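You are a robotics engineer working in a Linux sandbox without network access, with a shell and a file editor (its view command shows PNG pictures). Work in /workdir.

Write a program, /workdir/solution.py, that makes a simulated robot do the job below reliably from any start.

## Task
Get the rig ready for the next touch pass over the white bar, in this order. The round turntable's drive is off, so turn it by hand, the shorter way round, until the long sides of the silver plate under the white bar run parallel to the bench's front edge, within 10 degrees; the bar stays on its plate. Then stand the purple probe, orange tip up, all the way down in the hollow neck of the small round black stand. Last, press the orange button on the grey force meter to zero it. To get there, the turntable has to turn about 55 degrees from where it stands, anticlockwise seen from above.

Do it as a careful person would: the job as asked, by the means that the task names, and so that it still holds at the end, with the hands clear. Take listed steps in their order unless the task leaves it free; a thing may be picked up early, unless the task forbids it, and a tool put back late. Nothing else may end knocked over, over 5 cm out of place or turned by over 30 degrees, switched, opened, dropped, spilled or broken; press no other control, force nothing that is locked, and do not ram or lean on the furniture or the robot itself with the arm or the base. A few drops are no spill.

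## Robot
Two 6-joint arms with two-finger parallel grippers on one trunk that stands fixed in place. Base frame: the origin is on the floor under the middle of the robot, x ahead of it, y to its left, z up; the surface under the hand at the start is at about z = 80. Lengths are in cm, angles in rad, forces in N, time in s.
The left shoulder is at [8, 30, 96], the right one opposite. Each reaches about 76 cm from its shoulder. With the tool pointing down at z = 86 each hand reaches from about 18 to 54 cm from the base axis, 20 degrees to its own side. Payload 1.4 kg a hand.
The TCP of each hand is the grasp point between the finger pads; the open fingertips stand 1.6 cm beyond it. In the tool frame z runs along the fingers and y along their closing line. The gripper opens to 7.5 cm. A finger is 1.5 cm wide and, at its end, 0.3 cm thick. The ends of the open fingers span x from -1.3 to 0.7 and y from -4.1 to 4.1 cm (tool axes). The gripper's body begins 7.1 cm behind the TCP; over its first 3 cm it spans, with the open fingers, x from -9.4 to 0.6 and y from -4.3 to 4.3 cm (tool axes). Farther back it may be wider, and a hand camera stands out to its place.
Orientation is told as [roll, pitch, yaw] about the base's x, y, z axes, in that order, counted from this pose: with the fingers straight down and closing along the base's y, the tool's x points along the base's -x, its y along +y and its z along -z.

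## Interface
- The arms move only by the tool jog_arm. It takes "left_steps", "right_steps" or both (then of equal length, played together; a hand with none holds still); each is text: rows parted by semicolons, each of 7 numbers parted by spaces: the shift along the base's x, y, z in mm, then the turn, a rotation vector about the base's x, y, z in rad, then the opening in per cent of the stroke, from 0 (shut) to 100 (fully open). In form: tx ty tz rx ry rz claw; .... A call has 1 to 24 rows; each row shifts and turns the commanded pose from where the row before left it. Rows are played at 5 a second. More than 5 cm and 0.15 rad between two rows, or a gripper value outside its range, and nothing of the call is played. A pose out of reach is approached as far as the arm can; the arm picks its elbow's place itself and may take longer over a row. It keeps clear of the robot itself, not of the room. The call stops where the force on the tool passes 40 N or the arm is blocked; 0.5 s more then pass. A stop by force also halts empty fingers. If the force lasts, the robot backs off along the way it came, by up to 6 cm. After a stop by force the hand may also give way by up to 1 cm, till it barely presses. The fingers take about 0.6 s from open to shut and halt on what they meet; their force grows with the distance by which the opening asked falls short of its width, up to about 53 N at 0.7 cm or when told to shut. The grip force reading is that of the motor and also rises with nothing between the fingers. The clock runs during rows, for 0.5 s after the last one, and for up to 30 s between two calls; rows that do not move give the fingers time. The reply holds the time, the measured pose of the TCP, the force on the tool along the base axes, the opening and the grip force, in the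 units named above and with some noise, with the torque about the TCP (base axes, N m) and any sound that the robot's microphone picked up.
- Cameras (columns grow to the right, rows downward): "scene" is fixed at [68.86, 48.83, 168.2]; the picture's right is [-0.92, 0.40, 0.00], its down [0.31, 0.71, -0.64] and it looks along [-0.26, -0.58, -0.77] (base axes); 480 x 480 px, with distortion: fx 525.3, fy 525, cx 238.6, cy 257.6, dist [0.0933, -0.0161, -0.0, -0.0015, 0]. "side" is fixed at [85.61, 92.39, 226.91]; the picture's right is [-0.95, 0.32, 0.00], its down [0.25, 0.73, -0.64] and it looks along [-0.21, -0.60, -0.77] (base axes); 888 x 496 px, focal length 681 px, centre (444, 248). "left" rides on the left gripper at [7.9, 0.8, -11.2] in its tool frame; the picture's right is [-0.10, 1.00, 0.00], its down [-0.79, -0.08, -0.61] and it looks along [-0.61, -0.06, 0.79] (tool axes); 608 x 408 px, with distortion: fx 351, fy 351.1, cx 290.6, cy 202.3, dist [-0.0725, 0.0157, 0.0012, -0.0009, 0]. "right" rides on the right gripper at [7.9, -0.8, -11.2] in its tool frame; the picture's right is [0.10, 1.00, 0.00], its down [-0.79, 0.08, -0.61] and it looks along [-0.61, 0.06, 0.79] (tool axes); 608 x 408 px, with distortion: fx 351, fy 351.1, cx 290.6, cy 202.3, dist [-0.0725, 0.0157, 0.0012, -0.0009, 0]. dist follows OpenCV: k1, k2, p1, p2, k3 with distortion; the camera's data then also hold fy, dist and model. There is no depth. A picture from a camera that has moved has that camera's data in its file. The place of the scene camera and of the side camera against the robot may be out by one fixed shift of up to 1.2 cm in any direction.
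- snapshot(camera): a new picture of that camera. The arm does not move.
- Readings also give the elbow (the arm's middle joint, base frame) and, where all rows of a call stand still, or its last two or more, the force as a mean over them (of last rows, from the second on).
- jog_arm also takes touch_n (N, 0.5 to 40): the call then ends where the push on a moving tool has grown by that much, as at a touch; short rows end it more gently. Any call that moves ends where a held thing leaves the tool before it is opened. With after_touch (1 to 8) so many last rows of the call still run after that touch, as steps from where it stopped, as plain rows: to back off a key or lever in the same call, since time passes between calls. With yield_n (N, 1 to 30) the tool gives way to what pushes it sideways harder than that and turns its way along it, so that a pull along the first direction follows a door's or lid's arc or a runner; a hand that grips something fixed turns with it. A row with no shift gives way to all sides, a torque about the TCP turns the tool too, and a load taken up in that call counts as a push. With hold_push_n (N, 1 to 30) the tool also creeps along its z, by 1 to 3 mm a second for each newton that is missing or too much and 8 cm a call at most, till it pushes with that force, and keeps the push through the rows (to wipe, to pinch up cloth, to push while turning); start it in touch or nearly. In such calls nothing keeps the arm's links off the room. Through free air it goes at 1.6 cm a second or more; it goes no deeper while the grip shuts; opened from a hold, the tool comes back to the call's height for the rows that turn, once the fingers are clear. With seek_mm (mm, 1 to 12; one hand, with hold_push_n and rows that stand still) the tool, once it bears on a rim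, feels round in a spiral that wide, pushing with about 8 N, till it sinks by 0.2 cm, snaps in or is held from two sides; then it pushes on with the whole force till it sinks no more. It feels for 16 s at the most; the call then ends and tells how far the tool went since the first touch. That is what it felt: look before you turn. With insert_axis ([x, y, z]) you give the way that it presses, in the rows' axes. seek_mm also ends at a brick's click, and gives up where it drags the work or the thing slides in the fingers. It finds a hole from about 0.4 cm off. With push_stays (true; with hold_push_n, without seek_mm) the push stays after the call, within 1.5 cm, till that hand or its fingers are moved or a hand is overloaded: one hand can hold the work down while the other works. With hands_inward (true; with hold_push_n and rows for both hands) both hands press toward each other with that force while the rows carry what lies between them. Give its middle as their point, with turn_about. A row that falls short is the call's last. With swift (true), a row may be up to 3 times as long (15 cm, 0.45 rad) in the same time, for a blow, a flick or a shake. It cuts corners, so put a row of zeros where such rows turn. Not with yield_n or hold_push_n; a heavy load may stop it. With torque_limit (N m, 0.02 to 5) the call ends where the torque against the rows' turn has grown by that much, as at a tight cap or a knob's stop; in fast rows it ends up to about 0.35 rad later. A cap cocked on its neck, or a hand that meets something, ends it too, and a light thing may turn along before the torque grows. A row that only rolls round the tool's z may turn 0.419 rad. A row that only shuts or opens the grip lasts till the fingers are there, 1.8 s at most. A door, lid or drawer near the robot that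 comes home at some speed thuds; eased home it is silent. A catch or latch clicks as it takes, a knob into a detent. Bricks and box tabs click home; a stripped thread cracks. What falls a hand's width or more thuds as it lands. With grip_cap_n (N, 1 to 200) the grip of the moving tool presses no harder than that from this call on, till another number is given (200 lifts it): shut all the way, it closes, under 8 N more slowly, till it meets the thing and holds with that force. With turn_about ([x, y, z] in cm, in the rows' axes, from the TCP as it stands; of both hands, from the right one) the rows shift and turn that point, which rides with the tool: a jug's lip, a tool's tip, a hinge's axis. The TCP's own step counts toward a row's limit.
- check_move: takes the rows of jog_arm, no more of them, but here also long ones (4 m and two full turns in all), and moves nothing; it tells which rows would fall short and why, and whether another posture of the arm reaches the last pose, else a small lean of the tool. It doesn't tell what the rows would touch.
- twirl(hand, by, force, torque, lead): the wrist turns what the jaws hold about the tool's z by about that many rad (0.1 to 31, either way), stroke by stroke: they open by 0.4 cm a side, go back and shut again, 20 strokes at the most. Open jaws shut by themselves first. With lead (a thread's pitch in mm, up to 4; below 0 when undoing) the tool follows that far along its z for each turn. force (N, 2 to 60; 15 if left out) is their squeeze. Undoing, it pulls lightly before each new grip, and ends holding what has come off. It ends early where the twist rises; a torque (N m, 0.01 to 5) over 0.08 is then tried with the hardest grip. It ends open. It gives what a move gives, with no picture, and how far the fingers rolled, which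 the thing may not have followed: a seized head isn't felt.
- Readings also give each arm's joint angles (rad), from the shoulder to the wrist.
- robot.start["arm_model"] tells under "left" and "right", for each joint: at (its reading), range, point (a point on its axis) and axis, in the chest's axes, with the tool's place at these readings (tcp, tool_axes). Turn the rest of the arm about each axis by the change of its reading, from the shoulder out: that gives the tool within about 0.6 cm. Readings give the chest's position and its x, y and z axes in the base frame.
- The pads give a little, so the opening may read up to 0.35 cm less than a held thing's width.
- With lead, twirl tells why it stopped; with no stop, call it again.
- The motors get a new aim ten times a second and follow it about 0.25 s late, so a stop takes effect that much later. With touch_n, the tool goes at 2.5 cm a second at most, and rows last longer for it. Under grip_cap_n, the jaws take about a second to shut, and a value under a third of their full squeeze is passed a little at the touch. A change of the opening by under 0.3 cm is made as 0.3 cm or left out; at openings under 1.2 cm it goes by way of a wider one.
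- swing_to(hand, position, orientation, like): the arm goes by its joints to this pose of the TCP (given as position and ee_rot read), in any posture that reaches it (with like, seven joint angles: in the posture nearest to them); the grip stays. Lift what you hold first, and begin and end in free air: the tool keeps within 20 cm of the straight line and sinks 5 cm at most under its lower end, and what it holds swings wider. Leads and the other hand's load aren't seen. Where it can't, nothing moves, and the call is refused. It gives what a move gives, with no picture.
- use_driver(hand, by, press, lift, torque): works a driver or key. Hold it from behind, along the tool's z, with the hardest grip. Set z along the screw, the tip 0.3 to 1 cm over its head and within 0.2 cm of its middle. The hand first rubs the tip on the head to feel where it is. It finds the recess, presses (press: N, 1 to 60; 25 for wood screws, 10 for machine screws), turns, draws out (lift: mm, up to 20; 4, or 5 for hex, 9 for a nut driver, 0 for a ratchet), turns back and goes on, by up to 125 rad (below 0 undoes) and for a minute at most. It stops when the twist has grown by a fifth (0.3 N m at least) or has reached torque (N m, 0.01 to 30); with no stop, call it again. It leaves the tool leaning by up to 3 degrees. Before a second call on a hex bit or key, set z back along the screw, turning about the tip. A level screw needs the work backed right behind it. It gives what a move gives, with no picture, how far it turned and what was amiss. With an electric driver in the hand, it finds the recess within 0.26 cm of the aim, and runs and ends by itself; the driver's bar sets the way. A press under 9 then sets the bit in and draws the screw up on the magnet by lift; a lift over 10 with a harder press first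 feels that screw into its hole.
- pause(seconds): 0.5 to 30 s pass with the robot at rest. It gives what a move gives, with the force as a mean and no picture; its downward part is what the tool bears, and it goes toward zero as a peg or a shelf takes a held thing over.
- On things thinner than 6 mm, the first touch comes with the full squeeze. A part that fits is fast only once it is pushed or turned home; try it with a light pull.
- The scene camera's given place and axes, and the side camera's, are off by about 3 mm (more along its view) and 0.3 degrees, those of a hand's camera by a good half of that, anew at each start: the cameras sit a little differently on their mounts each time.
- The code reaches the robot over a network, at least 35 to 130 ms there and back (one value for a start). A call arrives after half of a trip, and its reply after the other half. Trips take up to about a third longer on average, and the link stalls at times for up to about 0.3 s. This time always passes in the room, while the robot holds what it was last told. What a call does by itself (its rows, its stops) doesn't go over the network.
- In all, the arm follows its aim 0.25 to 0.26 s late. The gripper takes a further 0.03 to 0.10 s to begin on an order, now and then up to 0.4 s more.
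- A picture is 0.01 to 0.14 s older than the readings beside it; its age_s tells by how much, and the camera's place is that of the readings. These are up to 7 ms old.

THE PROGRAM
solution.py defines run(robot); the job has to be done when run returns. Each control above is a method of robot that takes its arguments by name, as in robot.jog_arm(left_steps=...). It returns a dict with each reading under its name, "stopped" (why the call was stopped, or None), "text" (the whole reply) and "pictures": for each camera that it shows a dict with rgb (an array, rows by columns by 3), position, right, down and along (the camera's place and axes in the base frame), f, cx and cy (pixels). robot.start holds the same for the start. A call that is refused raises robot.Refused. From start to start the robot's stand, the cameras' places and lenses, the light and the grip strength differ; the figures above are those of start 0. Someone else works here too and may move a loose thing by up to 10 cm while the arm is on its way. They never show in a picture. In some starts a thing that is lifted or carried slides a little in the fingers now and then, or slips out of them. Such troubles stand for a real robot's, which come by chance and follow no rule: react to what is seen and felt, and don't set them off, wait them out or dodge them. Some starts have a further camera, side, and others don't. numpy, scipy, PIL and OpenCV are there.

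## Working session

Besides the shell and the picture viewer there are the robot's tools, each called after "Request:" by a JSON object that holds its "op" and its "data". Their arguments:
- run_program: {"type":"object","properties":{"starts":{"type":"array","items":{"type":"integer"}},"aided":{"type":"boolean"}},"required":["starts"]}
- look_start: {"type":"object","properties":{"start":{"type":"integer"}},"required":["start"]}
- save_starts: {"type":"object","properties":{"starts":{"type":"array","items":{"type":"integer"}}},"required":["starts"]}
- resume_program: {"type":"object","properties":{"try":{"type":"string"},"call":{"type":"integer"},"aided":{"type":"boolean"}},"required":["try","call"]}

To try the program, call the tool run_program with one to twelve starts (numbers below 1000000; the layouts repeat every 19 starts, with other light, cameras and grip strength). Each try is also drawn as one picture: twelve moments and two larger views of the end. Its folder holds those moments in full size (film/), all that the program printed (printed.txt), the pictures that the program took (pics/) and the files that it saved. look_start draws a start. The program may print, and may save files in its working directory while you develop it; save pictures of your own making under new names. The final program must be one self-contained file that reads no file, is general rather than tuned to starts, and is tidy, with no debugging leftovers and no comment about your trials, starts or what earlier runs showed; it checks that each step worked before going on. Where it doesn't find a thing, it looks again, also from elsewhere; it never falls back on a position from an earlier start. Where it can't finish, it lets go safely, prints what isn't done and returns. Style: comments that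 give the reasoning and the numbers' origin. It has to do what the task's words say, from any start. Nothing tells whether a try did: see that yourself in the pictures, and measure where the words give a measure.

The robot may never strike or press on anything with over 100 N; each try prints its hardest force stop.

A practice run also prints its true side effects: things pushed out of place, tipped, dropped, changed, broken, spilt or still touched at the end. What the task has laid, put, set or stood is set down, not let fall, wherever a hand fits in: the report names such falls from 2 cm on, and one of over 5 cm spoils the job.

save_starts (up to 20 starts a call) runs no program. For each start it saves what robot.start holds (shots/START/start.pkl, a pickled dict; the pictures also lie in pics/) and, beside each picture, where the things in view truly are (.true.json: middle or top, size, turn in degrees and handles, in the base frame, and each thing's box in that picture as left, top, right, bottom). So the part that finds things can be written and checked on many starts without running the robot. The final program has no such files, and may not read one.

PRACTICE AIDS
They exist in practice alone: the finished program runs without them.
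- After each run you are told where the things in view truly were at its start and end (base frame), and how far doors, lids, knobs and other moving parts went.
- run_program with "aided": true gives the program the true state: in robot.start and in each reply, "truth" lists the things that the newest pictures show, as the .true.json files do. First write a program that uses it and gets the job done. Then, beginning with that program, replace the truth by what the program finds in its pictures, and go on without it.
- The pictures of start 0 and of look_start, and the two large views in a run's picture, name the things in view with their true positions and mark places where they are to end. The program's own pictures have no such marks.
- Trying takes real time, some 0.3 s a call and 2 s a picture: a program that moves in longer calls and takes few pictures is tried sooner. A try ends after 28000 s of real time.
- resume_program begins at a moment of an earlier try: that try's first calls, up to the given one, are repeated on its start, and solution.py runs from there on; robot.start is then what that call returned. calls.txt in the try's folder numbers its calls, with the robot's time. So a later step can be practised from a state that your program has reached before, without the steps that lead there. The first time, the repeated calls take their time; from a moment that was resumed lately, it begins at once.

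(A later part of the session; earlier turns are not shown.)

Request:
{"op": "run_program", "data": {"starts": [2,3,0,9], "aided": true}}

```text
start 2: the program ran to its end; ended at 24 s after 6 calls; force stops 0; side effects: none; picture: runs/017_start2/film.png
truly, at the start (base frame, cm): turntable middle [80.2, 4.7, 90.9], turned to 35.0 degrees (shut 0.0, open 90.0); touch probe middle [43.6, 15.0, 80.8], turned -90.0 degrees; probe stand well top [50.0, -5.0, 80.8], turned -90.0 degrees; tare button middle [67.5, -26.3, 85.2], slid to -0.0 (shut 0.0, open 0.4); rubber tip middle [37.1, 15.0, 80.8], turned -90.0 degrees; log button middle [63.7, -28.5, 85.2], slid to -0.0 (shut 0.0, open 0.4); plus jog button middle [64.2, 32.3, 85.6], slid to -0.0 (shut 0.0, open 0.4); minus jog button middle [64.2, 36.3, 85.6], slid to -0.0 (shut 0.0, open 0.4); sweep button middle [64.2, 40.7, 85.6], slid to -0.0 (shut 0.0, open 0.4); unit dial middle [66.3, -35.3, 85.7], turned to -40.0 degrees (shut -40.0, open 40.0); clear button middle [67.5, -30.7, 85.2], slid to -0.0 (shut 0.0, open 0.4); meter switch middle [66.3, -21.7, 85.7], turned to 60.0 degrees (shut 0.0, open 60.0); probe stand middle [50.0, -5.0, 82.7], turned -90.0 degrees; home button middle [64.2, 44.7, 85.6], slid to -0.0 (shut 0.0, open 0.4); stop knob middle [69.3, 29.9, 87.9], slid to 0.0 (shut 0.0, open 0.8); 20 g test weight middle [64.0, -46.3, 81.9], turned -90.0 degrees
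truly, at the end (base frame, cm): turntable middle [80.2, 4.7, 90.9], turned to 35.0 degrees (shut 0.0, open 90.0); touch probe middle [43.6, 15.0, 80.8], turned -90.0 degrees; probe stand well top [50.0, -5.0, 80.8], turned -90.0 degrees; tare button middle [67.5, -26.3, 85.2], slid to -0.0 (shut 0.0, open 0.4); rubber tip middle [37.1, 15.0, 80.8], turned -90.0 degrees; sweep button middle [64.2, 40.7, 85.6], slid to -0.0 (shut 0.0, open 0.4); 20 g test weight middle [64.0, -46.3, 81.9], turned -90.0 degrees; home button middle [64.2, 44.7, 85.6], slid to -0.0 (shut 0.0, open 0.4); 50 g test weight middle [64.0, -49.1, 82.2], turned -90.0 degrees; minus jog button middle [64.2, 36.3, 85.6], slid to -0.0 (shut 0.0, open 0.4); go button middle [64.2, 48.7, 85.6], slid to -0.0 (shut 0.0, open 0.4); 100 g test weight middle [64.0, -52.5, 82.6], turned -90.0 degrees; unit dial middle [66.3, -35.3, 85.7], turned to -40.0 degrees (shut -40.0, open 40.0); log button middle [63.7, -28.5, 85.2], slid to -0.0 (shut 0.0, open 0.4); plus jog button middle [64.2, 32.3, 85.6], slid to -0.0 (shut 0.0, open 0.4); weight block middle [64.0, -51.9, 80.8], turned -90.0 degrees
truly, parts that move: turntable turns from 0 (shut) to 90 (open) degrees: 35 at the start, 35 to 35 on the way, 35 at the end; tare button slides from 0 (shut) to 4 (open) mm: -0 at the start, -0 to -0 on the way, -0 at the end; log button slides from 0 (shut) to 4 (open) mm: -0 at the start, -0 to -0 on the way, -0 at the end; plus jog button slides from 0 (shut) to 4 (open) mm: -0 at the start, -0 to -0 on the way, -0 at the end; minus jog button slides from 0 (shut) to 4 (open) mm: -0 at the start, -0 to -0 on the way, -0 at the end; sweep button slides from 0 (shut) to 4 (open) mm: -0 at the start, -0 to -0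 on the way, -0 at the end; unit dial turns from -40 (shut) to 40 (open) degrees: -40 at the start, -40 to -40 on the way, -40 at the end; clear button slides from 0 (shut) to 4 (open) mm: -0 at the start, -0 to -0 on the way, -0 at the end
Not done: turn the turntable, stand the probe, zero the meter (the left arm was stopped on its way).

start 3: the program ran to its end; ended at 558 s after 456 calls; force stops 0; side effects: none; picture: runs/017_start3/film.png
truly, at the start (base frame, cm): turntable middle [75.2, 4.7, 90.9], turned to 35.0 degrees (shut 0.0, open 90.0); touch probe middle [38.6, 15.0, 80.8], turned -90.0 degrees; probe stand well top [45.0, -5.0, 80.8], turned -90.0 degrees; tare button middle [62.5, -26.3, 85.2], slid to -0.0 (shut 0.0, open 0.4); rubber tip middle [32.1, 15.0, 80.8], turned -90.0 degrees; log button middle [58.7, -28.5, 85.2], slid to -0.0 (shut 0.0, open 0.4); plus jog button middle [59.2, 32.3, 85.6], slid to -0.0 (shut 0.0, open 0.4); minus jog button middle [59.2, 36.3, 85.6], slid to -0.0 (shut 0.0, open 0.4); unit dial middle [61.3, -35.3, 85.7], turned to -40.0 degrees (shut -40.0, open 40.0); clear button middle [62.5, -30.7, 85.2], slid to -0.0 (shut 0.0, open 0.4); meter switch middle [61.3, -21.7, 85.7], turned to 60.0 degrees (shut 0.0, open 60.0); stop knob middle [64.3, 29.9, 87.9], slid to 0.0 (shut 0.0, open 0.8); 20 g test weight middle [59.0, -46.3, 81.9], turned -90.0 degrees; probe stand middle [45.0, -5.0, 82.7], turned -90.0 degrees; go button middle [59.2, 48.7, 85.6], slid to -0.0 (shut 0.0, open 0.4); 50 g test weight middle [59.0, -49.1, 82.2], turned -90.0 degrees
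truly, at the end (base frame, cm): turntable middle [75.4, 5.0, 90.9], turned to 90.2 degrees (shut 0.0, open 90.0); touch probe middle [45.0, -4.7, 87.2], turned -69.0 degrees; probe stand well top [45.0, -4.8, 80.8], turned -90.0 degrees; tare button middle [62.5, -26.3, 85.2], slid to -0.0 (shut 0.0, open 0.4); minus jog button middle [59.2, 36.3, 85.6], slid to -0.0 (shut 0.0, open 0.4); plus jog button middle [59.2, 32.3, 85.6], slid to -0.0 (shut 0.0, open 0.4); 20 g test weight middle [59.0, -46.3, 81.9], turned -90.0 degrees; 50 g test weight middle [59.0, -49.1, 82.2], turned -90.0 degrees; 100 g test weight middle [59.0, -52.5, 82.6], turned -90.0 degrees; unit dial middle [61.3, -35.3, 85.7], turned to -40.0 degrees (shut -40.0, open 40.0); weight block middle [59.0, -51.9, 80.8], turned -90.0 degrees; log button middle [58.7, -28.5, 85.2], slid to -0.0 (shut 0.0, open 0.4); 200 g test weight middle [59.0, -56.5, 83.1], turned -90.0 degrees; clear button middle [62.5, -30.7, 85.2], slid to -0.0 (shut 0.0, open 0.4); stop knob middle [64.3, 29.9, 87.9], slid to 0.0 (shut 0.0, open 0.8); 500 g test weight middle [58.5, -65.0, 83.1], turned -90.0 degrees
truly, parts that move: turntable turns from 0 (shut) to 90 (open) degrees: 35 at the start, 32.8 to 90.2 on the way, 90.2 at the end; tare button slides from 0 (shut) to 4 (open) mm: -0 at the start, -0 to 4 on the way, -0 at the end; log button slides from 0 (shut) to 4 (open) mm: -0 at the start, -0 to -0 on the way, -0 at the end; plus jog button slides from 0 (shut) to 4 (open) mm: -0 at the start, -0 to -0 on the way, -0 at the end; minus jog button slides from 0 (shut) to 4 (open) mm: -0 at the start, -0 to -0 on the way, -0 at the end; unit dial turns from -40 (shut) to 40 (open) degrees: -40 at the start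, -40 to -40 on the way, -40 at the end; clear button slides from 0 (shut) to 4 (open) mm: -0 at the start, -0 to -0 on the way, -0 at the end; meter switch turns from 0 (shut) to 60 (open) degrees: 60 at the start, 60 to 60 on the way, 60 at the end
Done: plate parallel to the front edge, probe in its stand, meter zeroed.

start 0: the program ran to its end; ended at 211 s after 169 calls; force stops 0; side effects: none; picture: runs/017_start0/film.png
truly, at the start (base frame, cm): turntable middle [80.2, -0.3, 90.9], turned to 35.0 degrees (shut 0.0, open 90.0); touch probe middle [43.6, 10.0, 80.8], turned -90.0 degrees; probe stand well top [50.0, -10.0, 80.8], turned -90.0 degrees; tare button middle [67.5, -31.3, 85.2], slid to -0.0 (shut 0.0, open 0.4); rubber tip middle [37.1, 10.0, 80.8], turned -90.0 degrees; probe stand middle [50.0, -10.0, 82.7], turned -90.0 degrees; minus jog button middle [64.2, 31.3, 85.6], slid to -0.0 (shut 0.0, open 0.4); log button middle [63.7, -33.5, 85.2], slid to -0.0 (shut 0.0, open 0.4); plus jog button middle [64.2, 27.3, 85.6], slid to -0.0 (shut 0.0, open 0.4); sweep button middle [64.2, 35.7, 85.6], slid to -0.0 (shut 0.0, open 0.4); home button middle [64.2, 39.7, 85.6], slid to -0.0 (shut 0.0, open 0.4); meter switch middle [66.3, -26.7, 85.7], turned to 60.0 degrees (shut 0.0, open 60.0); go button middle [64.2, 43.7, 85.6], slid to -0.0 (shut 0.0, open 0.4); clear button middle [67.5, -35.7, 85.2], slid to -0.0 (shut 0.0, open 0.4); unit dial middle [66.3, -40.3, 85.7], turned to -40.0 degrees (shut -40.0, open 40.0); stop knob middle [69.3, 24.9, 87.9], slid to 0.0 (shut 0.0, open 0.8)
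truly, at the end (base frame, cm): turntable middle [80.4, 0.0, 90.9], turned to 89.2 degrees (shut 0.0, open 90.0); touch probe middle [50.4, -10.1, 87.2], turned 49.0 degrees; probe stand well top [50.2, -10.1, 80.8], turned -90.0 degrees; tare button middle [67.5, -31.3, 85.2], slid to -0.0 (shut 0.0, open 0.4); go button middle [64.2, 43.7, 85.6], slid to -0.0 (shut 0.0, open 0.4); home button middle [64.2, 39.7, 85.6], slid to -0.0 (shut 0.0, open 0.4); sweep button middle [64.2, 35.7, 85.6], slid to -0.0 (shut 0.0, open 0.4); log button middle [63.7, -33.5, 85.2], slid to -0.0 (shut 0.0, open 0.4); minus jog button middle [64.2, 31.3, 85.6], slid to -0.0 (shut 0.0, open 0.4); unit dial middle [66.3, -40.3, 85.7], turned to -40.0 degrees (shut -40.0, open 40.0); 20 g test weight middle [64.0, -51.3, 81.9], turned -90.0 degrees; 50 g test weight middle [64.0, -54.1, 82.2], turned -90.0 degrees; plus jog button middle [64.2, 27.3, 85.6], slid to -0.0 (shut 0.0, open 0.4); 100 g test weight middle [64.0, -57.5, 82.6], turned -90.0 degrees; drive switch middle [68.9, 43.3, 86.1], turned to 0.0 degrees (shut 0.0, open 60.0); clear button middle [67.5, -35.7, 85.2], slid to -0.0 (shut 0.0, open 0.4)
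truly, parts that move: turntable turns from 0 (shut) to 90 (open) degrees: 35 at the start, 33.2 to 89.2 on the way, 89.2 at the end; tare button slides from 0 (shut) to 4 (open) mm: -0 at the start, -0 to 4 on the way, -0 at the end; minus jog button slides from 0 (shut) to 4 (open) mm: -0 at the start, -0 to -0 on the way, -0 at the end; log button slides from 0 (shut) to 4 (open) mm: -0 at the start, -0 to -0 on the way, -0 at the end; plus jog button slides from 0 (shut) to 4 (open) mm: -0 at the start, -0 to -0 on the way, -0 at the end; sweep button slides from 0 (shut) to 4 (open) mm: -0 at the start, -0 to -0 on the way, -0 at the end; home button slides from 0 (shut) to 4 (open) mm: -0 at the start, -0 to -0 on the way, -0 at the end; meter switch turns from 0 (shut) to 60 (open) degrees: 60 at the start, 60 to 60 on the way, 60 at the end
Done: plate parallel to the front edge, probe in its stand, meter zeroed.

start 9: the program ran to its end; ended at 1114 s after 975 calls; force stops 0; side effects: none; picture: runs/017_start9/film.png
truly, at the start (base frame, cm): turntable middle [75.2, 9.7, 90.9], turned to 35.0 degrees (shut 0.0, open 90.0); touch probe middle [38.6, 20.0, 80.8], turned -90.0 degrees; probe stand well top [45.0, 0.0, 80.8], turned -90.0 degrees; tare button middle [62.5, -21.3, 85.2], slid to -0.0 (shut 0.0, open 0.4); rubber tip middle [32.1, 20.0, 80.8], turned -90.0 degrees; log button middle [58.7, -23.5, 85.2], slid to -0.0 (shut 0.0, open 0.4); plus jog button middle [59.2, 37.3, 85.6], slid to -0.0 (shut 0.0, open 0.4); unit dial middle [61.3, -30.3, 85.7], turned to -40.0 degrees (shut -40.0, open 40.0); minus jog button middle [59.2, 41.3, 85.6], slid to -0.0 (shut 0.0, open 0.4); 20 g test weight middle [59.0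, -41.3, 81.9], turned -90.0 degrees; clear button middle [62.5, -25.7, 85.2], slid to -0.0 (shut 0.0, open 0.4); 50 g test weight middle [59.0, -44.1, 82.2], turned -90.0 degrees; stop knob middle [64.3, 34.9, 87.9], slid to 0.0 (shut 0.0, open 0.8); sweep button middle [59.2, 45.7, 85.6], slid to -0.0 (shut 0.0, open 0.4); meter switch middle [61.3, -16.7, 85.7], turned to 60.0 degrees (shut 0.0, open 60.0); weight block middle [59.0, -46.9, 80.8], turned -90.0 degrees
truly, at the end (base frame, cm): turntable middle [75.4, 10.0, 90.9], turned to 89.9 degrees (shut 0.0, open 90.0); touch probe middle [46.2, 0.4, 87.2], turned 128.0 degrees; probe stand well top [46.0, 0.4, 80.8], turned -91.0 degrees; tare button middle [62.5, -21.3, 85.2], slid to -0.0 (shut 0.0, open 0.4); minus jog button middle [59.2, 41.3, 85.6], slid to -0.0 (shut 0.0, open 0.4); sweep button middle [59.2, 45.7, 85.6], slid to -0.0 (shut 0.0, open 0.4); plus jog button middle [59.2, 37.3, 85.6], slid to -0.0 (shut 0.0, open 0.4); home button middle [59.2, 49.7, 85.6], slid to -0.0 (shut 0.0, open 0.4); 50 g test weight middle [59.0, -44.1, 82.2], turned -90.0 degrees; 100 g test weight middle [59.0, -47.5, 82.6], turned -90.0 degrees; 20 g test weight middle [59.0, -41.3, 81.9], turned -90.0 degrees; 200 g test weight middle [59.0, -51.5, 83.1], turned -90.0 degrees; weight block middle [59.0, -46.9, 80.8], turned -90.0 degrees; speed dial middle [63.9, 47.3, 86.1], turned to 40.0 degrees (shut -40.0, open 40.0); unit dial middle [61.3, -30.3, 85.7], turned to -40.0 degrees (shut -40.0, open 40.0); stop knob middle [64.3, 34.9, 87.9], slid to 0.0 (shut 0.0, open 0.8)
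truly, parts that move: turntable turns from 0 (shut) to 90 (open) degrees: 35 at the start, 32.9 to 89.9 on the way, 89.9 at the end; tare button slides from 0 (shut) to 4 (open) mm: -0 at the start, -0 to 4 on the way, -0 at the end; log button slides from 0 (shut) to 4 (open) mm: -0 at the start, -0 to -0 on the way, -0 at the end; plus jog button slides from 0 (shut) to 4 (open) mm: -0 at the start, -0 to -0 on the way, -0 at the end; unit dial turns from -40 (shut) to 40 (open) degrees: -40 at the start, -40 to -40 on the way, -40 at the end; minus jog button slides from 0 (shut) to 4 (open) mm: -0 at the start, -0 to -0 on the way, -0 at the end; clear button slides from 0 (shut) to 4 (open) mm: -0 at the start, -0 to -0 on the way, -0 at the end; stop knob slides from 0 (shut) to 8 (open) mm: 0 at the start, 0 to 0 on the way, 0 at the end
Done: plate parallel to the front edge, probe in its stand, meter zeroed.
```

```bash
cd /workdir/runs; cat 017_start2/log.txt; cut -c1-200 017_start0/log.txt
```

```text
    find_table 000_scene: [79.94  4.   90.83] z[-0.  0.  1.] x35.2 [53/57 38/55] 5.5s
    find_stand 000_scene: [49.68 -5.84 80.01] z[ 0. -0.  1.] x-0.0 [66/72 34/72] 5.5s
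    find_front_edge 000_scene: 1.5707963267948966 [] 0.7s
  1 t9 r travel.park          n10 d[ -5.71 -12.71   9.55] -> [ 34.16 -43.01  97.78] w7.5 butt [50.  15.  80.8] tilt 90 dir 180
  2 t13 l face.travel          n16 d[ 24.03 -20.66  12.21] -> [ 64.21   9.83 102.15] w7.5 butt [50.  15.  80.8] tilt 90 dir 180 st [50.0, -5.0]
    find_table_near 003_left: [79.97  6.07 86.07] z[ 0.11 -0.09  0.99] x32.9 [52/61 25/59] 0.8s
    learn l off [-7.7 -1.9 -2.2] -> [80.28  3.95 90.89]
    find_table_near 003_left: [80.27  3.95 90.89] z[ 0.01 -0.01  1.  ] x32.4 [51/61 21/27] 0.8s
    learn l off [-8.1 -2.  -2.3] -> [80.27  3.84 91.18]
  4 t18 l drag_disc.travel     n9  d[12.73  1.03 -6.02] -> [74.21 10.11 95.  ] w7.5 ang 35.0 STOP stopped in row 9 (left hand): the arm was blocked; the commanded pose is now the measured one
  5 t21 l run.park             n13 d[-14.57  22.63   3.07] -> [ 61.7   33.01 100.53] w7.5
  6 t24 l run.park             n13 d[-27.72   8.54   2.93] -> [ 34.13  42.72 100.07] w7.5
    find_table 000_scene: [79.68 -0.73 91.19] z[-0.  0.  1.] x35.3 [54/61 41/59] 5.0s
    find_stand 000_scene: [ 49.4  -10.93  80.03] z[ 0. -0.  1.] x0.0 [66/72 31/72] 5.1s
    find_front_edge 000_scene: 1.562069680534925 [] 0.9s
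  1 t9 r travel.park          n10 d[ -5.77 -13.25   9.56] -> [ 34.11 -42.93  97.8 ] w7.5 butt [50.  10.  80.8] tilt 90 dir 180
  2 t13 l face.travel          n17 d[ 23.56 -24.34  11.79] -> [ 63.34   6.26 100.64] w7.5 butt [50.  10.  80.8] tilt 90 dir 180 st [50.0, -10.0]
    find_table_near 003_left: [80.43 -0.84 93.75] z[-0.05  0.05  1.  ] x36.6 [63/77 25/72] 0.6s
    learn l off [3.6 1.  1.4] -> [80.68 -0.06 91.24]
    find_table_near 003_left: [80.68 -0.06 91.24] z[-0.  0.  1.] x36.5 [63/77 26/62] 0.7s
    learn l off [3.8 1.  1.4] -> [80.69 -0.02 91.13]
  4 t16 l drag_disc.travel     n8  d[11.11  0.62  0.35] -> [75.51  6.66 99.3 ] w7.5 ang 35.0
  5 t18 l drag_disc.grip       n4  d[0. 0. 0.] -> [75.53  6.66 99.33] w0.0 ang 35.0
  6 t20 l drag_disc.settle     n4  d[ 0.06  0.39 -4.16] -> [75.78  7.02 95.82] w0.0 ang 35.0
  7 t20 l drag_disc.settle     n1  d[-0.2   0.03 -0.64] -> [75.57  7.05 94.58] w0.0 ang 35.0
  8 t21 l drag_disc.lower      n1  d[ 0.01  0.01 -0.6 ] -> [75.63  7.08 94.4 ] w0.0 ang 35.0
  9 t22 l drag_disc.lower      n1  d[-0.05 -0.03 -0.6 ] -> [75.59  7.11 93.85] w0.0 ang 35.0
 10 t22 l drag_disc.lower      n1  d[-0.01 -0.06 -0.6 ] -> [75.6   7.01 93.41] w0.0 ang 35.0
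 11 t23 l drag_disc.lower      n1  d[-0.02  0.04 -0.6 ] -> [75.56  7.06 92.73] w0.0 ang 35.0
 12 t24 l drag_disc.lower      n1  d[ 0.02 -0.01 -0.6 ] -> [75.63  7.07 92.17] w0.0 ang 34.9
 13 t25 l drag_disc.lower      n1  d[-0.06 -0.02 -0.6 ] -> [75.71  7.01 92.08] w0.0 ang 34.7
 14 t25 l drag_disc.lower      n1  d[-0.13  0.05 -0.6 ] -> [75.81  7.04 92.05] w0.0 ang 34.0
 15 t26 l drag_disc.lower      n1  d[-0.23  0.02 -0.6 ] -> [75.95  7.05 91.95] w0.0 ang 33.2
 16 t27 l drag_disc.lower      n1  d[-0.37  0.01 -0.6 ] -> [75.85  7.03 91.93] w0.0 ang 33.3
 17 t28 l drag_disc.lower      n1  d[-0.27  0.02 -0.6 ] -> [75.75  6.89 91.86] w0.0 ang 33.5
 18 t30 l turn_table.drag_disc n10 d[-2.84 -2.78  0.  ] -> [73.31  5.16 91.83] w0.0 ang 51.2
    find_turned_table 019_scene: [79.69 -0.69 91.23] z[-0.  0.  1.] x51.3 [53/61 24/69] 0.7s
 20 t34 l turn_table.drag_disc n10 d[-1.56 -3.66 -0.  ] -> [71.51  1.65 91.87] w0.0 ang 76.6
    find_turned_table 021_scene: [79.75 -0.75 91.09] z[-0. -0.  1.] x76.4 [64/69 20/65] 0.7s
 22 t36 l turn_table.drag_disc n5  d[-0.07 -1.75 -0.  ] -> [71.24 -0.24 91.87] w0.0 ang 88.0
    find_turned_table 023_scene: [79.75 -0.76 91.04] z[-0. -0.  1.] x87.8 [57/69 24/67] 0.5s
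 24 t38 l rise.relax           n3  d[ 1.17 -0.26  2.69] -> [71.5  -0.58 92.11] w0.0 st [50.0, -10.0]
 25 t39 l drag_disc.rise       n3  d[0.   0.   2.76] -> [71.28 -0.75 92.41] w0.0 ang 89.2
 26 t40 l drag_disc.rise       n3  d[0.   0.   2.47] -> [71.26 -0.77 94.29] w0.0 ang 89.2
 27 t41 l turn_table.drag_disc n4  d[-2.78  1.12  4.  ] -> [68.85  0.19 99.14] w0.0 ang 89.2
    find_turned_table 028_scene: [79.75 -0.78 91.02] z[-0. -0.  1.] x89.1 [57/69 28/67] 0.5s
    find_stand 028_scene: None [32/72 30/72] 2.4s
    find_stand 029_side: None [36/72 30/72] 5.4s
 30 t53 l locate.park          n14 d[-8.84 30.4  -1.88] -> [58.96 29.99 98.11] w0.0 butt [50.  10.  80.8] tilt 90 dir 180
 31 t56 l locate.park          n13 d[-24.83  13.44  -0.53] -> [33.92 42.89 98.66] w0.0
    find_stand 032_scene: [ 49.4  -10.93  80.03] z[ 0. -0.  1.] x-0.0 [66/72 34/72] 2.0s
    find_lying_probe 032_scene: [49.26  9.16 80.71] z[-1. -0. -0.] x-179.5 [54/61] 0.0s
 33 t61 r pick_up.travel       n12 d[10.07 22.99 -3.91] -> [ 43.83 -20.17  94.33] w7.5 butt [50.  10.  80.8] tilt 90 dir 180 st [50.0, -10.0]
 34 t65 r pick_up.travel       n14 d[-10.59  29.05  -5.19] -> [33.37  8.83 89.09] w7.5 butt [50.  10.  80.8] tilt 90 dir 180 st [50.0, -10.0]
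 35 t66 r pick_up.grip         n4  d[0. 0. 0.] -> [33.35  8.85 89.1 ] w4.0 butt [50.  10.  80.8] tilt 90 dir 180 st [50.0, -10.0]
    find_lying_probe 036_right: [49.67 11.09 81.86] z[-1.   -0.02 -0.01] x175.5 [61/61 61/61] 0.2s
    learn r off [ 0.2  0.4 -0. ] -> [49.58 10.99 81.68]
 37 t68 r pick_up.settle       n6  d[ 5.92  2.07 -4.11] -> [39.14 10.9  85.16] w4.0 butt [50.  10.  80.8] tilt 90 dir 180 st [50.0, -10.0]
 38 t69 r pick_up.settle       n1  d[ 0.16 -0.1  -0.27] -> [39.57 11.11 85.24] w4.0 butt [50.  10.  80.8] tilt 90 dir 180 st [50.0, -10.0]
    find_lying_probe 039_right: [49.65 10.75 81.67] z[-1.   -0.01  0.  ] x78.1 [58/61 58/61] 0.2s
    learn r off [ 0.2  0.3 -0. ] -> [49.66 10.76 81.68]
 40 t70 r pick_up.settle       n3  d[ 2.37 -0.5  -1.15] -> [41.74 10.3  83.68] w4.0 butt [50.  10.  80.8] tilt 90 dir 180 st [50.0, -10.0]
 41 t71 r pick_up.settle       n1  d[0.23 0.36 0.38] -> [42.14 10.83 84.2 ] w4.0 butt [50.  10.  80.8] tilt 90 dir 180 st [50.0, -10.0]
 42 t72 r pick_up.lower        n1  d[-0.17 -0.17 -0.5 ] -> [42.11 10.79 83.88] w4.0 butt [50.  10.  80.8] tilt 90 dir 180 st [50.0, -10.0]
 43 t73 r pick_up.lower        n1  d[-0.14 -0.13 -0.5 ] -> [41.95 10.57 83.18] w4.0 butt [50.  10.  80.8] tilt 90 dir 180 st [50.0, -10.0]
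 44 t74 r pick_up.lower        n1  d[ 0.02  0.09 -0.5 ] -> [41.95 10.68 83.  ] w4.0 butt [50.  10.  80.8] tilt 90 dir 180 st [50.0, -10.0]
 45 t74 r pick_up.lower        n1  d[ 0.02 -0.02 -0.5 ] -> [42.   10.76 82.66] w4.0 butt [50.  10.  80.8] tilt 90 dir 180 st [50.0, -10.0]
 46 t75 r pick_up.lower        n1  d[-0.03 -0.1  -0.5 ] -> [42.   10.73 82.32] w4.0 butt [50.  10.  80.8] tilt 90 dir 180 st [50.0, -10.0]
 47 t76 r pick_up.lower        n1  d[-0.03 -0.07 -0.5 ] -> [42.02 10.7  82.26] w4.0 butt [50.  10.  80.8] tilt 90 dir 180 st [50.0, -10.0]
 48 t77 r pick_up.lower        n1  d[-0.05 -0.04 -0.5 ] -> [42.01 10.7  82.27] w4.0 butt [50.  10.  80.8] tilt 90 dir 180 st [50.0, -10.0]
 49 t77 r pick_up.relax        n1  d[0.04 0.04 0.47] -> [42.   10.69 82.28] w4.0 butt [50.  10.  80.8] tilt 90 dir 180 st [50.0, -10.0]
 50 t79 r pick_up.grip         n4  d[0. 0. 0.] -> [42.04 10.67 82.28] w1.5 butt [50.  10.1 80.8] tilt 90 dir 180 st [50.0, -10.0]
 51 t80 r rise.relax           n1  d[0.04 0.04 0.47] -> [42.05 10.66 82.3 ] w1.5 butt [50.  10.1 80.8] tilt 90 dir 180 st [50.0, -10.0]
 52 t81 r pick_up.rise         n4  d[0.   0.   3.98] -> [41.54  9.96 83.68] w1.5 butt [49.39  9.5  81.7 ] tilt 88 dir -179 st [50.0, -10.0]
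 53 t82 r pick_up.rise         n3  d[0.   0.   2.61] -> [41.64 10.09 86.28] w1.5 butt [49.49  9.5  84.2 ] tilt 88 dir 180 st [50.0, -10.0]
    find_held_probe 054_right: [-5.7  -0.07  5.03] z[ 0.81  0.01 -0.59] x0.0 [53/61] 0.0s
 55 t84 r approach_stand.travel n4  d[0.42 0.57 5.19] -> [42.02 10.73 91.22] w1.5 butt [49.9 10.4 89.5] tilt 90 dir -179 st [50.0, -10.0]
 56 t89 r approach_stand.travel n23 d[  0.96 -26.36   9.  ] -> [ 43.46 -15.42 101.24] w1.5 butt [ 44.3  -14.9   93.62] tilt 5 dir 158 st [50.0, -10.0]
 57 t90 r approach_stand.travel n3  d[ 0.27 -0.01 -3.46] -> [ 43.52 -15.39  98.48] w1.5 butt [ 43.5  -14.9   90.91] tilt 2 dir 45 st [50.0, -10.0]
    find_held_probe 058_right: [-5.68 -0.02  5.07] z[ 0.81  0.   -0.59] x0.0 [53/61] 0.0s
    find_stand 058_right: [50.05 -9.81 80.05] z[-0.02  0.01  1.  ] x0.0 [106/113 106/113] 3.2s
    learn r off [0.9 0.9 0.5] -> [49.9  -9.79 80.09]
 59 t95 r insert.settle        n6  d[ 6.24  4.86 -2.47] -> [ 49.69 -10.97  95.98] w1.5 butt [ 49.8 -10.5  88.3] tilt 1 dir 45 st [50.0, -10.0]
 60 t96 r insert.settle        n1  d[0.2  0.41 0.18] -> [ 49.9  -10.52  96.14] w1.5 butt [ 50.  -10.1  88.4] tilt 1 dir 45 st [50.0, -10.0]
    find_held_probe 061_right: [-5.76 -0.03  4.97] z[ 0.82  0.   -0.58] x0.0 [51/61] 0.0s
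    find_mouth 061_right: [49.94 -9.45 79.93] z[-0.   -0.01  1.  ] x-0.3 [50/88 29/94] 0.2s
 62 t97 r insert.settle        n3  d[ 0.01  0.24 -2.03] -> [ 50.27 -10.33  94.51] w1.5 butt [50.5 -9.9 86.8] tilt 1 dir 90 st [50.0, -10.0]
 63 t98 r insert.settle        n1  d[-0.32  0.16 -0.31] -> [ 49.9  -10.17  93.85] w1.5 butt [50.1 -9.8 86.1] tilt 1 dir 90 st [50.0, -10.0]
 64 t99 r insert.settle        n1  d[ 0.05 -0.01  0.35] -> [ 49.86 -10.15  93.85] w1.5 butt [50.1 -9.6 86.1] tilt 1 dir 0 st [50.0, -10.0]
 65 t100 r insert.settle        n1  d[ 0.09 -0.03  0.35] -> [ 49.87 -10.19  94.05] w1.5 butt [50.1 -9.6 86.3] tilt 1 dir 0 st [50.0, -10.0]
    find_held_probe 066_right: [-5.76 -0.01  4.98] z[ 0.82  0.   -0.58] x0.0 [52/61] 0.0s
    find_mouth 066_right: [49.93 -9.44 79.87] z[-0.   -0.01  1.  ] x-0.3 [49/84 25/57] 0.2s
 67 t101 r insert.lower         n1  d[ 0.03 -0.12 -0.08] -> [ 49.85 -10.23  94.05] w1.5 butt [49.9 -9.6 86.3] tilt 1 dir 0 st [50.0, -10.0]
 68 t101 r insert.lower         n1  d[ 0.07  0.06 -0.3 ] -> [ 49.89 -10.19  94.06] w1.5 butt [50.1 -9.6 86.3] tilt 1 dir 0 st [50.0, -10.0]
 69 t102 r insert.lower         n1  d[ 0.03  0.02 -0.3 ] -> [ 49.97 -10.17  93.82] w1.5 butt [50.2 -9.7 86.1] tilt 1 dir 90 st [50.0, -10.0]
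 70 t103 r insert.lower         n1  d[-0.05 -0.   -0.3 ] -> [ 50.07 -10.17  93.75] w1.5 butt [50.3 -9.7 86. ] tilt 1 dir 90 st [50.0, -10.0]
 71 t104 r insert.lower         n1  d[-0.14 -0.   -0.07] -> [ 49.99 -10.15  93.54] w1.5 butt [50.2 -9.7 85.8] tilt 1 dir 90 st [50.0, -10.0]
 72 t104 r insert.lower         n1  d[-0.06 -0.02 -0.3 ] -> [ 50.02 -10.21  93.42] w1.5 butt [50.2 -9.7 85.7] tilt 1 dir 90 st [50.0, -10.0]
 73 t105 r insert.lower         n1  d[-0.09  0.04 -0.07] -> [ 49.92 -10.16  93.27] w1.5 butt [50.1 -9.7 85.5] tilt 1 dir 90 st [50.0, -10.0]
 74 t106 r insert.lower         n1  d[ 0.01 -0.01 -0.3 ] -> [ 49.93 -10.15  93.22] w1.5 butt [50.3 -9.7 85.5] tilt 0 dir 135 st [50.0, -10.0]
 75 t107 r insert.lower         n1  d[-0.   -0.02 -0.3 ] -> [ 49.96 -10.11  93.22] w1.5 butt [50.3 -9.5 85.5] tilt 1 dir 180 st [50.0, -10.0]
 76 t107 r insert.lower         n1  d[-0.03 -0.06 -0.3 ] -> [ 49.99 -10.14  93.2 ] w1.5 butt [50.3 -9.5 85.5] tilt 1 dir 180 st [50.0, -10.0]
 77 t108 r insert.lower         n1  d[-0.06 -0.03 -0.3 ] -> [ 49.98 -10.08  93.19] w1.5 butt [50.3 -9.3 85.5] tilt 1 dir -135 st [50.0, -10.0]
 78 t109 r rise.relax           n2  d[0.16 0.2  1.12] -> [ 49.71 -10.    93.25] w1.5 butt [49.9 -9.3 85.5] tilt 1 dir -90 st [50.0, -10.0]
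 79 t110 r insert.rise          n3  d[0.   0.   3.67] -> [ 49.69 -10.01  95.92] w1.5 butt [49.8 -9.3 88.1] tilt 2 dir -45 st [50.0, -10.0]
 80 t111 r insert.rise          n2  d[0.   0.   1.01] -> [49.77 -9.96 96.93] w1.5 butt [49.9 -9.3 89.1] tilt 2 dir -45 st [50.0, -10.0]
    find_held_probe 081_right: [-5.67 -0.    5.07] z[ 0.81  0.   -0.59] x0.0 [55/61] 0.0s
 82 t113 r approach_stand.travel n6  d[-1.02 -0.1   8.6 ] -> [ 48.93 -10.09 105.49] w1.5 butt [50.58 -9.4  97.81] tilt 10 dir -175 st [50.0, -10.0]
 83 t118 r approach_stand.travel n23 d[ -8.52  -1.45 -11.91] -> [ 40.05 -11.43  93.89] w1.5 butt [46.25 -8.77 89.87] tilt 67 dir -156 st [50.0, -10.0]
 84 t124 r approach_stand.travel n24 d[ 1.61 -0.08 10.85] -> [ 42.02 -11.59 104.18] w1.5 butt [ 43.49 -11.12  96.3 ] tilt 9 dir -121 st [50.0, -10.0]
 85 t126 r approach_stand.travel n6  d[ 0.6   0.75 -7.11] -> [ 42.52 -10.93  98.02] w1.5 butt [ 43.2 -11.6  90.1] tilt 1 dir -45 st [50.0, -10.0]
    find_held_probe 086_right: [-5.68  0.04  5.07] z[ 0.81 -0.   -0.59] x0.0 [57/61] 0.0s
    find_stand 086_right: [49.9  -9.61 80.43] z[-0.01  0.    1.  ] x0.0 [112/154 112/154] 3.4s
    learn r off [1.1 1.6 0.3] -> [49.67 -9.73 80.13]
 87 t131 r insert.settle        n6  d[ 6.44  1.78 -1.66] -> [48.61 -9.26 95.73] w1.5 butt [49.2 -9.8 88. ] tilt 1 dir 0 st [50.0, -10.0]
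 88 t132 r insert.settle        n1  d[0.49 0.04 0.47] -> [49.15 -9.15 96.19] w1.5 butt [49.9 -9.7 88.5] tilt 0 dir 0 st [50.0, -10.0]
    find_held_probe 089_right: [-5.75  0.06  4.99] z[ 0.81 -0.   -0.58] x0.0 [54/61] 0.0s
    find_mouth 089_right: [49.92 -9.94 80.05] z[-0. -0.  1.] x0.1 [66/89 25/62] 0.3s
 90 t133 r insert.settle        n2  d[ 0.1  -0.32 -1.94] -> [49.51 -9.33 94.69] w1.5 butt [50.2 -9.9 87. ] tilt 0 dir 0 st [50.0, -10.0]
 91 t134 r insert.settle        n1  d[-0.13 -0.12 -0.36] -> [49.39 -9.42 94.23] w1.5 butt [ 50.1 -10.   86.5] tilt 0 dir 0 st [50.0, -10.0]
    find_held_probe 092_right: [-5.74  0.05  5.  ] z[ 0.81 -0.   -0.58] x0.0 [54/61] 0.0s
    find_mouth 092_right: [49.93 -9.93 80.04] z[-0.01 -0.    1.  ] x0.1 [69/89 24/90] 0.2s
 93 t135 r insert.lower         n1  d[-0.12 -0.04 -0.08] -> [49.27 -9.52 93.97] w1.5 butt [ 50.  -10.1  86.3] tilt 0 dir 0 st [50.0, -10.0]
 94 t136 r insert.lower         n1  d[ 0.12  0.08 -0.07] -> [49.27 -9.54 93.93] w1.5 butt [ 50.  -10.1  86.2] tilt 0 dir 0 st [50.0, -10.0]
 95 t136 r insert.lower         n1  d[ 0.12  0.1  -0.07] -> [49.28 -9.53 93.77] w1.5 butt [ 50.  -10.1  86.1] tilt 0 dir 0 st [50.0, -10.0]
 96 t137 r insert.lower         n1  d[ 0.11  0.09 -0.07] -> [49.43 -9.32 93.67] w1.5 butt [ 50.2 -10.   86. ] tilt 0 dir 0 st [50.0, -10.0]
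 97 t138 r insert.lower         n1  d[-0.04 -0.12 -0.07] -> [49.52 -9.37 93.7 ] w1.5 butt [ 50.3 -10.   86. ] tilt 0 dir 0 st [50.0, -10.0]
 98 t138 r insert.lower         n1  d[-0.13 -0.07 -0.08] -> [49.49 -9.39 93.6 ] w1.5 butt [ 50.1 -10.   85.9] tilt 0 dir 0 st [50.0, -10.0]
 99 t139 r insert.lower         n1  d[-0.1  -0.05 -0.08] -> [49.35 -9.51 93.33] w1.5 butt [ 50.1 -10.1  85.6] tilt 0 dir 0 st [50.0, -10.0]
100 t140 r insert.lower         n1  d[ 0.04  0.07 -0.3 ] -> [49.38 -9.45 93.26] w1.5 butt [ 50.  -10.1  85.6] tilt 0 dir 0 st [50.0, -10.0]
101 t141 r insert.lower         n1  d[ 0.01  0.01 -0.3 ] -> [49.46 -9.38 93.23] w1.5 butt [ 50.2 -10.   85.5] tilt 0 dir 0 st [50.0, -10.0]
102 t141 r insert.lower         n1  d[-0.08 -0.06 -0.3 ] -> [49.49 -9.45 93.21] w1.5 butt [ 50.4 -10.1  85.5] tilt 1 dir 180 st [50.0, -10.0]
103 t142 r insert.lower         n1  d[-0.1   0.01 -0.08] -> [49.47 -9.41 93.19] w1.5 butt [ 50.4 -10.1  85.5] tilt 1 dir 180 st [50.0, -10.0]
104 t143 r insert.lower         n1  d[-0.08 -0.03 -0.3 ] -> [49.45 -9.43 93.17] w1.5 butt [ 50.3 -10.1  85.5] tilt 1 dir 180 st [50.0, -10.0]
105 t144 r rise.relax           n2  d[0.31 0.09 1.11] -> [49.34 -9.62 93.33] w1.5 butt [ 50.2 -10.5  85.7] tilt 1 dir 117 st [50.0, -10.0]
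106 t145 r insert.rise          n3  d[0.   0.   3.78] -> [49.37 -9.59 96.15] w1.5 butt [ 50.  -10.4  88.4] tilt 2 dir 63 st [50.0, -10.0]
107 t146 r insert.rise          n1  d[0.   0.   0.96] -> [49.45 -9.55 97.08] w1.5 butt [ 50.1  -10.5   89.31] tilt 2 dir 72 st [50.0, -10.0]
    find_held_probe 108_right: [-5.72  0.04  5.03] z[ 0.81 -0.   -0.58] x0.0 [56/61] 0.0s
109 t148 r approach_stand.travel n6  d[-7.1  -1.86 -0.07] -> [ 42.58 -11.51  97.59] w1.5 butt [ 43.5 -12.2  89.9] tilt 1 dir 180 st [50.0, -10.0]
    find_held_probe 110_right: [-5.68  0.05  5.06] z[ 0.81 -0.   -0.59] x0.0 [57/61] 0.1s
    find_stand 110_right: [49.65 -9.68 80.31] z[-0.  0.  1.] x0.0 [102/132 101/132] 3.8s
    learn r off [1.1 1.7 0.3] -> [49.59 -9.69 80.25]
111 t153 r insert.settle        n6  d[ 6.3   2.3  -1.28] -> [48.54 -9.29 96.88] w1.5 butt [49.5 -9.7 89.2] tilt 2 dir -153 st [50.0, -10.0]
112 t154 r insert.settle        n1  d[ 0.49  0.12 -0.56] -> [49.08 -9.05 96.19] w1.5 butt [49.8 -9.6 88.6] tilt 0 dir 0 st [50.0, -10.0]
    find_held_probe 113_right: [-5.75  0.06  4.97] z[ 0.81 -0.   -0.58] x0.0 [52/61] 0.0s
    find_mouth 113_right: [49.87 -9.93 80.2 ] z[-0. -0.  1.] x-0.0 [66/89 23/101] 0.2s
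114 t155 r insert.settle        n2  d[ 0.14 -0.41 -1.83] -> [49.34 -9.34 94.96] w1.5 butt [50.2 -9.8 87.3] tilt 1 dir -135 st [50.0, -10.0]
115 t156 r insert.settle        n1  d[-0.   -0.1  -0.48] -> [49.3  -9.4  93.97] w1.5 butt [ 50.1 -10.1  86.3] tilt 0 dir 90 st [50.0, -10.0]
116 t157 r insert.settle        n1  d[ 0.04 -0.04  0.5 ] -> [49.23 -9.46 93.98] w1.5 butt [ 50.  -10.2  86.3] tilt 1 dir 90 st [50.0, -10.0]
117 t158 r insert.settle        n1  d[0.11 0.02 0.49] -> [49.31 -9.5  94.2 ] w1.5 butt [ 49.9 -10.2  86.5] tilt 1 dir 45 st [50.0, -10.0]
    find_held_probe 118_right: [-5.73  0.06  5.  ] z[ 0.81 -0.   -0.58] x0.0 [55/61] 0.0s
    find_mouth 118_right: [49.88 -9.95 80.16] z[-0.  0.  1.] x-0.0 [52/76 23/86] 0.2s
119 t158 r insert.lower         n1  d[-0.07  0.05 -0.3 ] -> [49.3  -9.48 94.18] w1.5 butt [ 49.9 -10.2  86.5] tilt 1 dir 45 st [50.0, -10.0]
120 t159 r insert.lower         n1  d[ 0.04  0.02 -0.3 ] -> [49.37 -9.42 94.18] w1.5 butt [ 50.  -10.1  86.5] tilt 1 dir 45 st [50.0, -10.0]
121 t160 r insert.lower         n1  d[-0.03 -0.03 -0.3 ] -> [49.43 -9.37 94.08] w1.5 butt [50.2 -9.9 86.4] tilt 0 dir 0 st [50.0, -10.0]
122 t161 r insert.lower         n1  d[-0.09 -0.09 -0.08] -> [49.36 -9.4  93.94] w1.5 butt [ 50.1 -10.   86.3] tilt 0 dir 0 st [50.0, -10.0]
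123 t162 r insert.lower         n1  d[-0.03 -0.05 -0.3 ] -> [49.29 -9.52 93.64] w1.5 butt [ 50.2 -10.2  86. ] tilt 0 dir 135 st [50.0, -10.0]
124 t162 r insert.lower         n1  d[ 0.05  0.07 -0.3 ] -> [49.36 -9.45 93.57] w1.5 butt [ 50.1 -10.   86. ] tilt 0 dir 0 st [50.0, -10.0]
125 t163 r insert.lower         n1  d[-0.02 -0.01 -0.3 ] -> [49.34 -9.42 93.33] w1.5 butt [ 50.1 -10.   85.7] tilt 0 dir 0 st [50.0, -10.0]
126 t164 r insert.lower         n1  d[ 0.   -0.03 -0.3 ] -> [49.34 -9.48 92.99] w1.5 butt [ 50.1 -10.1  85.4] tilt 0 dir 0 st [50.0, -10.0]
127 t164 r insert.lower         n1  d[ 0.    0.02 -0.3 ] -> [49.36 -9.49 92.72] w1.5 butt [ 50.1 -10.1  85.1] tilt 0 dir 0 st [50.0, -10.0]
128 t165 r insert.lower         n1  d[-0.02  0.03 -0.3 ] -> [49.32 -9.41 92.44] w1.5 butt [ 50.1 -10.1  84.8] tilt 0 dir 0 st [50.0, -10.0]
129 t166 r insert.lower         n1  d[ 0.02 -0.05 -0.3 ] -> [49.32 -9.49 92.01] w1.5 butt [ 50.1 -10.1  84.4] tilt 0 dir 0 st [50.0, -10.0]
130 t167 r insert.lower         n1  d[ 0.02  0.03 -0.7 ] -> [49.35 -9.44 91.34] w1.5 butt [ 50.1 -10.2  83.7] tilt 0 dir 90 st [50.0, -10.0]
131 t167 r insert.lower         n1  d[-0.01 -0.02 -0.7 ] -> [49.36 -9.44 90.74] w1.5 butt [ 50.1 -10.2  83.1] tilt 0 dir 90 st [50.0, -10.0]
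132 t168 r insert.lower         n1  d[-0.02 -0.01 -0.7 ] -> [49.32 -9.46 90.05] w1.5 butt [ 50.1 -10.1  82.4] tilt 0 dir 0 st [50.0, -10.0]
133 t169 r insert.lower         n1  d[ 0.02  0.01 -0.7 ] -> [49.32 -9.42 89.3 ] w1.5 butt [ 50.1 -10.1  81.7] tilt 0 dir 0 st [50.0, -10.0]
134 t170 r insert.lower         n1  d[ 0.02 -0.03 -0.7 ] -> [49.34 -9.43 88.66] w1.5 butt [ 50.1 -10.1  81.1] tilt 0 dir 0 st [50.0, -10.0]
135 t170 r insert.lower         n1  d[ 0.   -0.03 -0.7 ] -> [49.34 -9.43 88.42] w1.5 butt [ 50.1 -10.1  80.8] tilt 1 dir 0 st [50.0, -10.0]
136 t171 r insert.lower         n1  d[ 0.   -0.03 -0.7 ] -> [49.4  -9.45 88.38] w1.5 butt [ 50.3 -10.1  80.8] tilt 1 dir 180 st [50.2, -10.1]
137 t172 r insert.relax         n1  d[0.04 0.02 0.78] -> [49.42 -9.46 88.41] w1.5 butt [ 50.3 -10.1  80.8] tilt 1 dir 180 st [50.2, -10.1]
138 t174 r insert.grip          n4  d[0. 0. 0.] -> [49.4  -9.39 88.45] w4.5 butt [ 50.4 -10.1  80.8] tilt 0 dir 0 st [50.2, -10.1]
139 t175 r stand_probe.insert   n5  d[-4.17  3.64  1.44] -> [45.29 -6.32 89.56] w4.5 butt [ 50.4 -10.1  80.8] tilt 0 dir 0 st [50.2, -10.1]
140 t176 r rise.relax           n1  d[0.02 0.01 0.33] -> [45.25 -6.34 89.6 ] w4.5 butt [ 50.4 -10.1  80.8] tilt 0 dir 0 st [50.2, -10.1]
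141 t177 r insert.rise          n3  d[0.   0.   2.96] -> [45.27 -6.38 91.76] w4.5 butt [ 50.4 -10.1  80.8] tilt 0 dir 0 st [50.2, -10.1]
142 t178 r insert.rise          n1  d[0.  0.  0.8] -> [45.31 -6.32 92.53] w4.5 butt [ 50.4 -10.1  80.8] tilt 0 dir 0 st [50.2, -10.1]
    find_seated_probe 143_right: [49.98 -9.76 81.21] z[-0.    0.01  1.  ] x-0.0 [48/52] stand [49.9  -9.75 80.12] 144/195 0.2s
    find_button 144_scene: [ 66.99 -32.67  85.53] z[ 0. -0.  1.] x-0.0 [27/30] 0.0s
145 t180 r zero_meter.travel    n6  d[-0.16 -0.21  8.26] -> [ 45.29  -6.3  100.78] w4.5
146 t184 r zero_meter.travel    n15 d[  6.93 -14.32  -2.36] -> [ 51.96 -20.21  98.84] w4.5
147 t187 r zero_meter.travel    n14 d[  5.06 -12.18   4.82] -> [ 57.26 -32.13 103.6 ] w4.5
148 t189 r zero_meter.travel    n7  d[ 0.59 -0.02 -9.93] -> [ 57.7  -32.14  94.94] w4.5
149 t191 r zero_meter.grip      n4  d[0. 0. 0.] -> [ 57.75 -32.17  94.94] w0.0
    find_button_near 150_right: [ 67.85 -31.06  85.4 ] z[-0.07  0.01  1.  ] x0.0 [30/30] 0.0s
    learn r off [4.9 2.1 0.6] -> [ 67.35 -30.92  83.59]
    find_button_near 150_right: [ 67.44 -30.91  83.52] z[-0.02  0.    1.  ] x0.0 [30/30] 0.0s
    learn r off [6.  2.3 0.7] -> [ 67.28 -30.86  83.04]
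151 t193 r zero_meter.settle    n7  d[ 5.93  1.42 -6.49] -> [ 63.46 -30.9   86.47] w0.0
152 t194 r zero_meter.settle    n1  d[0.46 0.17 0.35] -> [ 64.09 -30.77  86.77] w0.0
    find_button_near 153_right: [ 67.71 -30.78  83.61] z[-0.    0.01  1.  ] x0.0 [25/25] 0.0s
    learn r off [6.1 2.7 1. ] -> [ 67.71 -30.75  83.58]
154 t195 r zero_meter.settle    n3  d[3.03 0.02 0.01] -> [ 67.37 -30.73  87.  ] w0.0
155 t196 r zero_meter.settle    n1  d[-0.17  0.01 -0.31] -> [ 67.25 -30.62  86.71] w0.0
156 t197 r zero_meter.lower     n1  d[-0.08 -0.11 -0.5 ] -> [ 67.36 -30.65  86.71] w0.0
157 t197 r zero_meter.lower     n1  d[-0.19 -0.08 -0.5 ] -> [ 66.99 -30.7   85.81] w0.0
158 t198 r zero_meter.lower     n1  d[ 0.19 -0.03 -0.5 ] -> [ 67.15 -30.69  85.53] w0.0 BTN 0.02
159 t199 r zero_meter.lower     n1  d[ 0.02 -0.03 -0.5 ] -> [ 67.4  -30.75  85.44] w0.0 BTN 0.09
160 t200 r zero_meter.lower     n1  d[-0.22  0.03 -0.5 ] -> [ 67.44 -30.73  85.11] w0.0 BTN 0.39 HEARD click
161 t200 r zero_meter.lower     n1  d[-0.26  0.01 -0.5 ] -> [ 67.45 -30.74  85.06] w0.0 BTN 0.40
162 t201 r zero_meter.lower     n1  d[-0.27  0.02 -0.5 ] -> [ 67.44 -30.7   84.95] w0.0 BTN 0.40
163 t202 r zero_meter.lower     n1  d[-0.26 -0.02 -0.5 ] -> [ 67.41 -30.75  84.93] w0.0 BTN 0.40
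164 t203 r zero_meter.lower     n1  d[-0.23  0.03 -0.5 ] -> [ 67.47 -30.72  84.89] w0.0 BTN 0.40
165 t203 r zero_meter.lower     n1  d[-0.3 -0.  -0.5] -> [ 67.49 -30.65  84.82] w0.0 BTN 0.40
166 t204 r rise.relax           n3  d[1.38 0.07 2.2 ] -> [ 67.48 -30.78  85.05] w0.0 butt [ 50.4 -10.1  80.8] tilt 0 dir 0 st [50.2, -10.1] BTN 0.37
167 t206 r zero_meter.rise      n6  d[0.   0.   6.77] -> [ 66.81 -30.74  88.82] w0.0
168 t207 r zero_meter.rise      n3  d[0.   0.   2.99] -> [ 66.89 -30.73  92.1 ] w0.0
169 t211 r run.park             n17 d[-33.14 -13.3    4.9 ] -> [ 34.5  -43.07  98.98] w0.0
```

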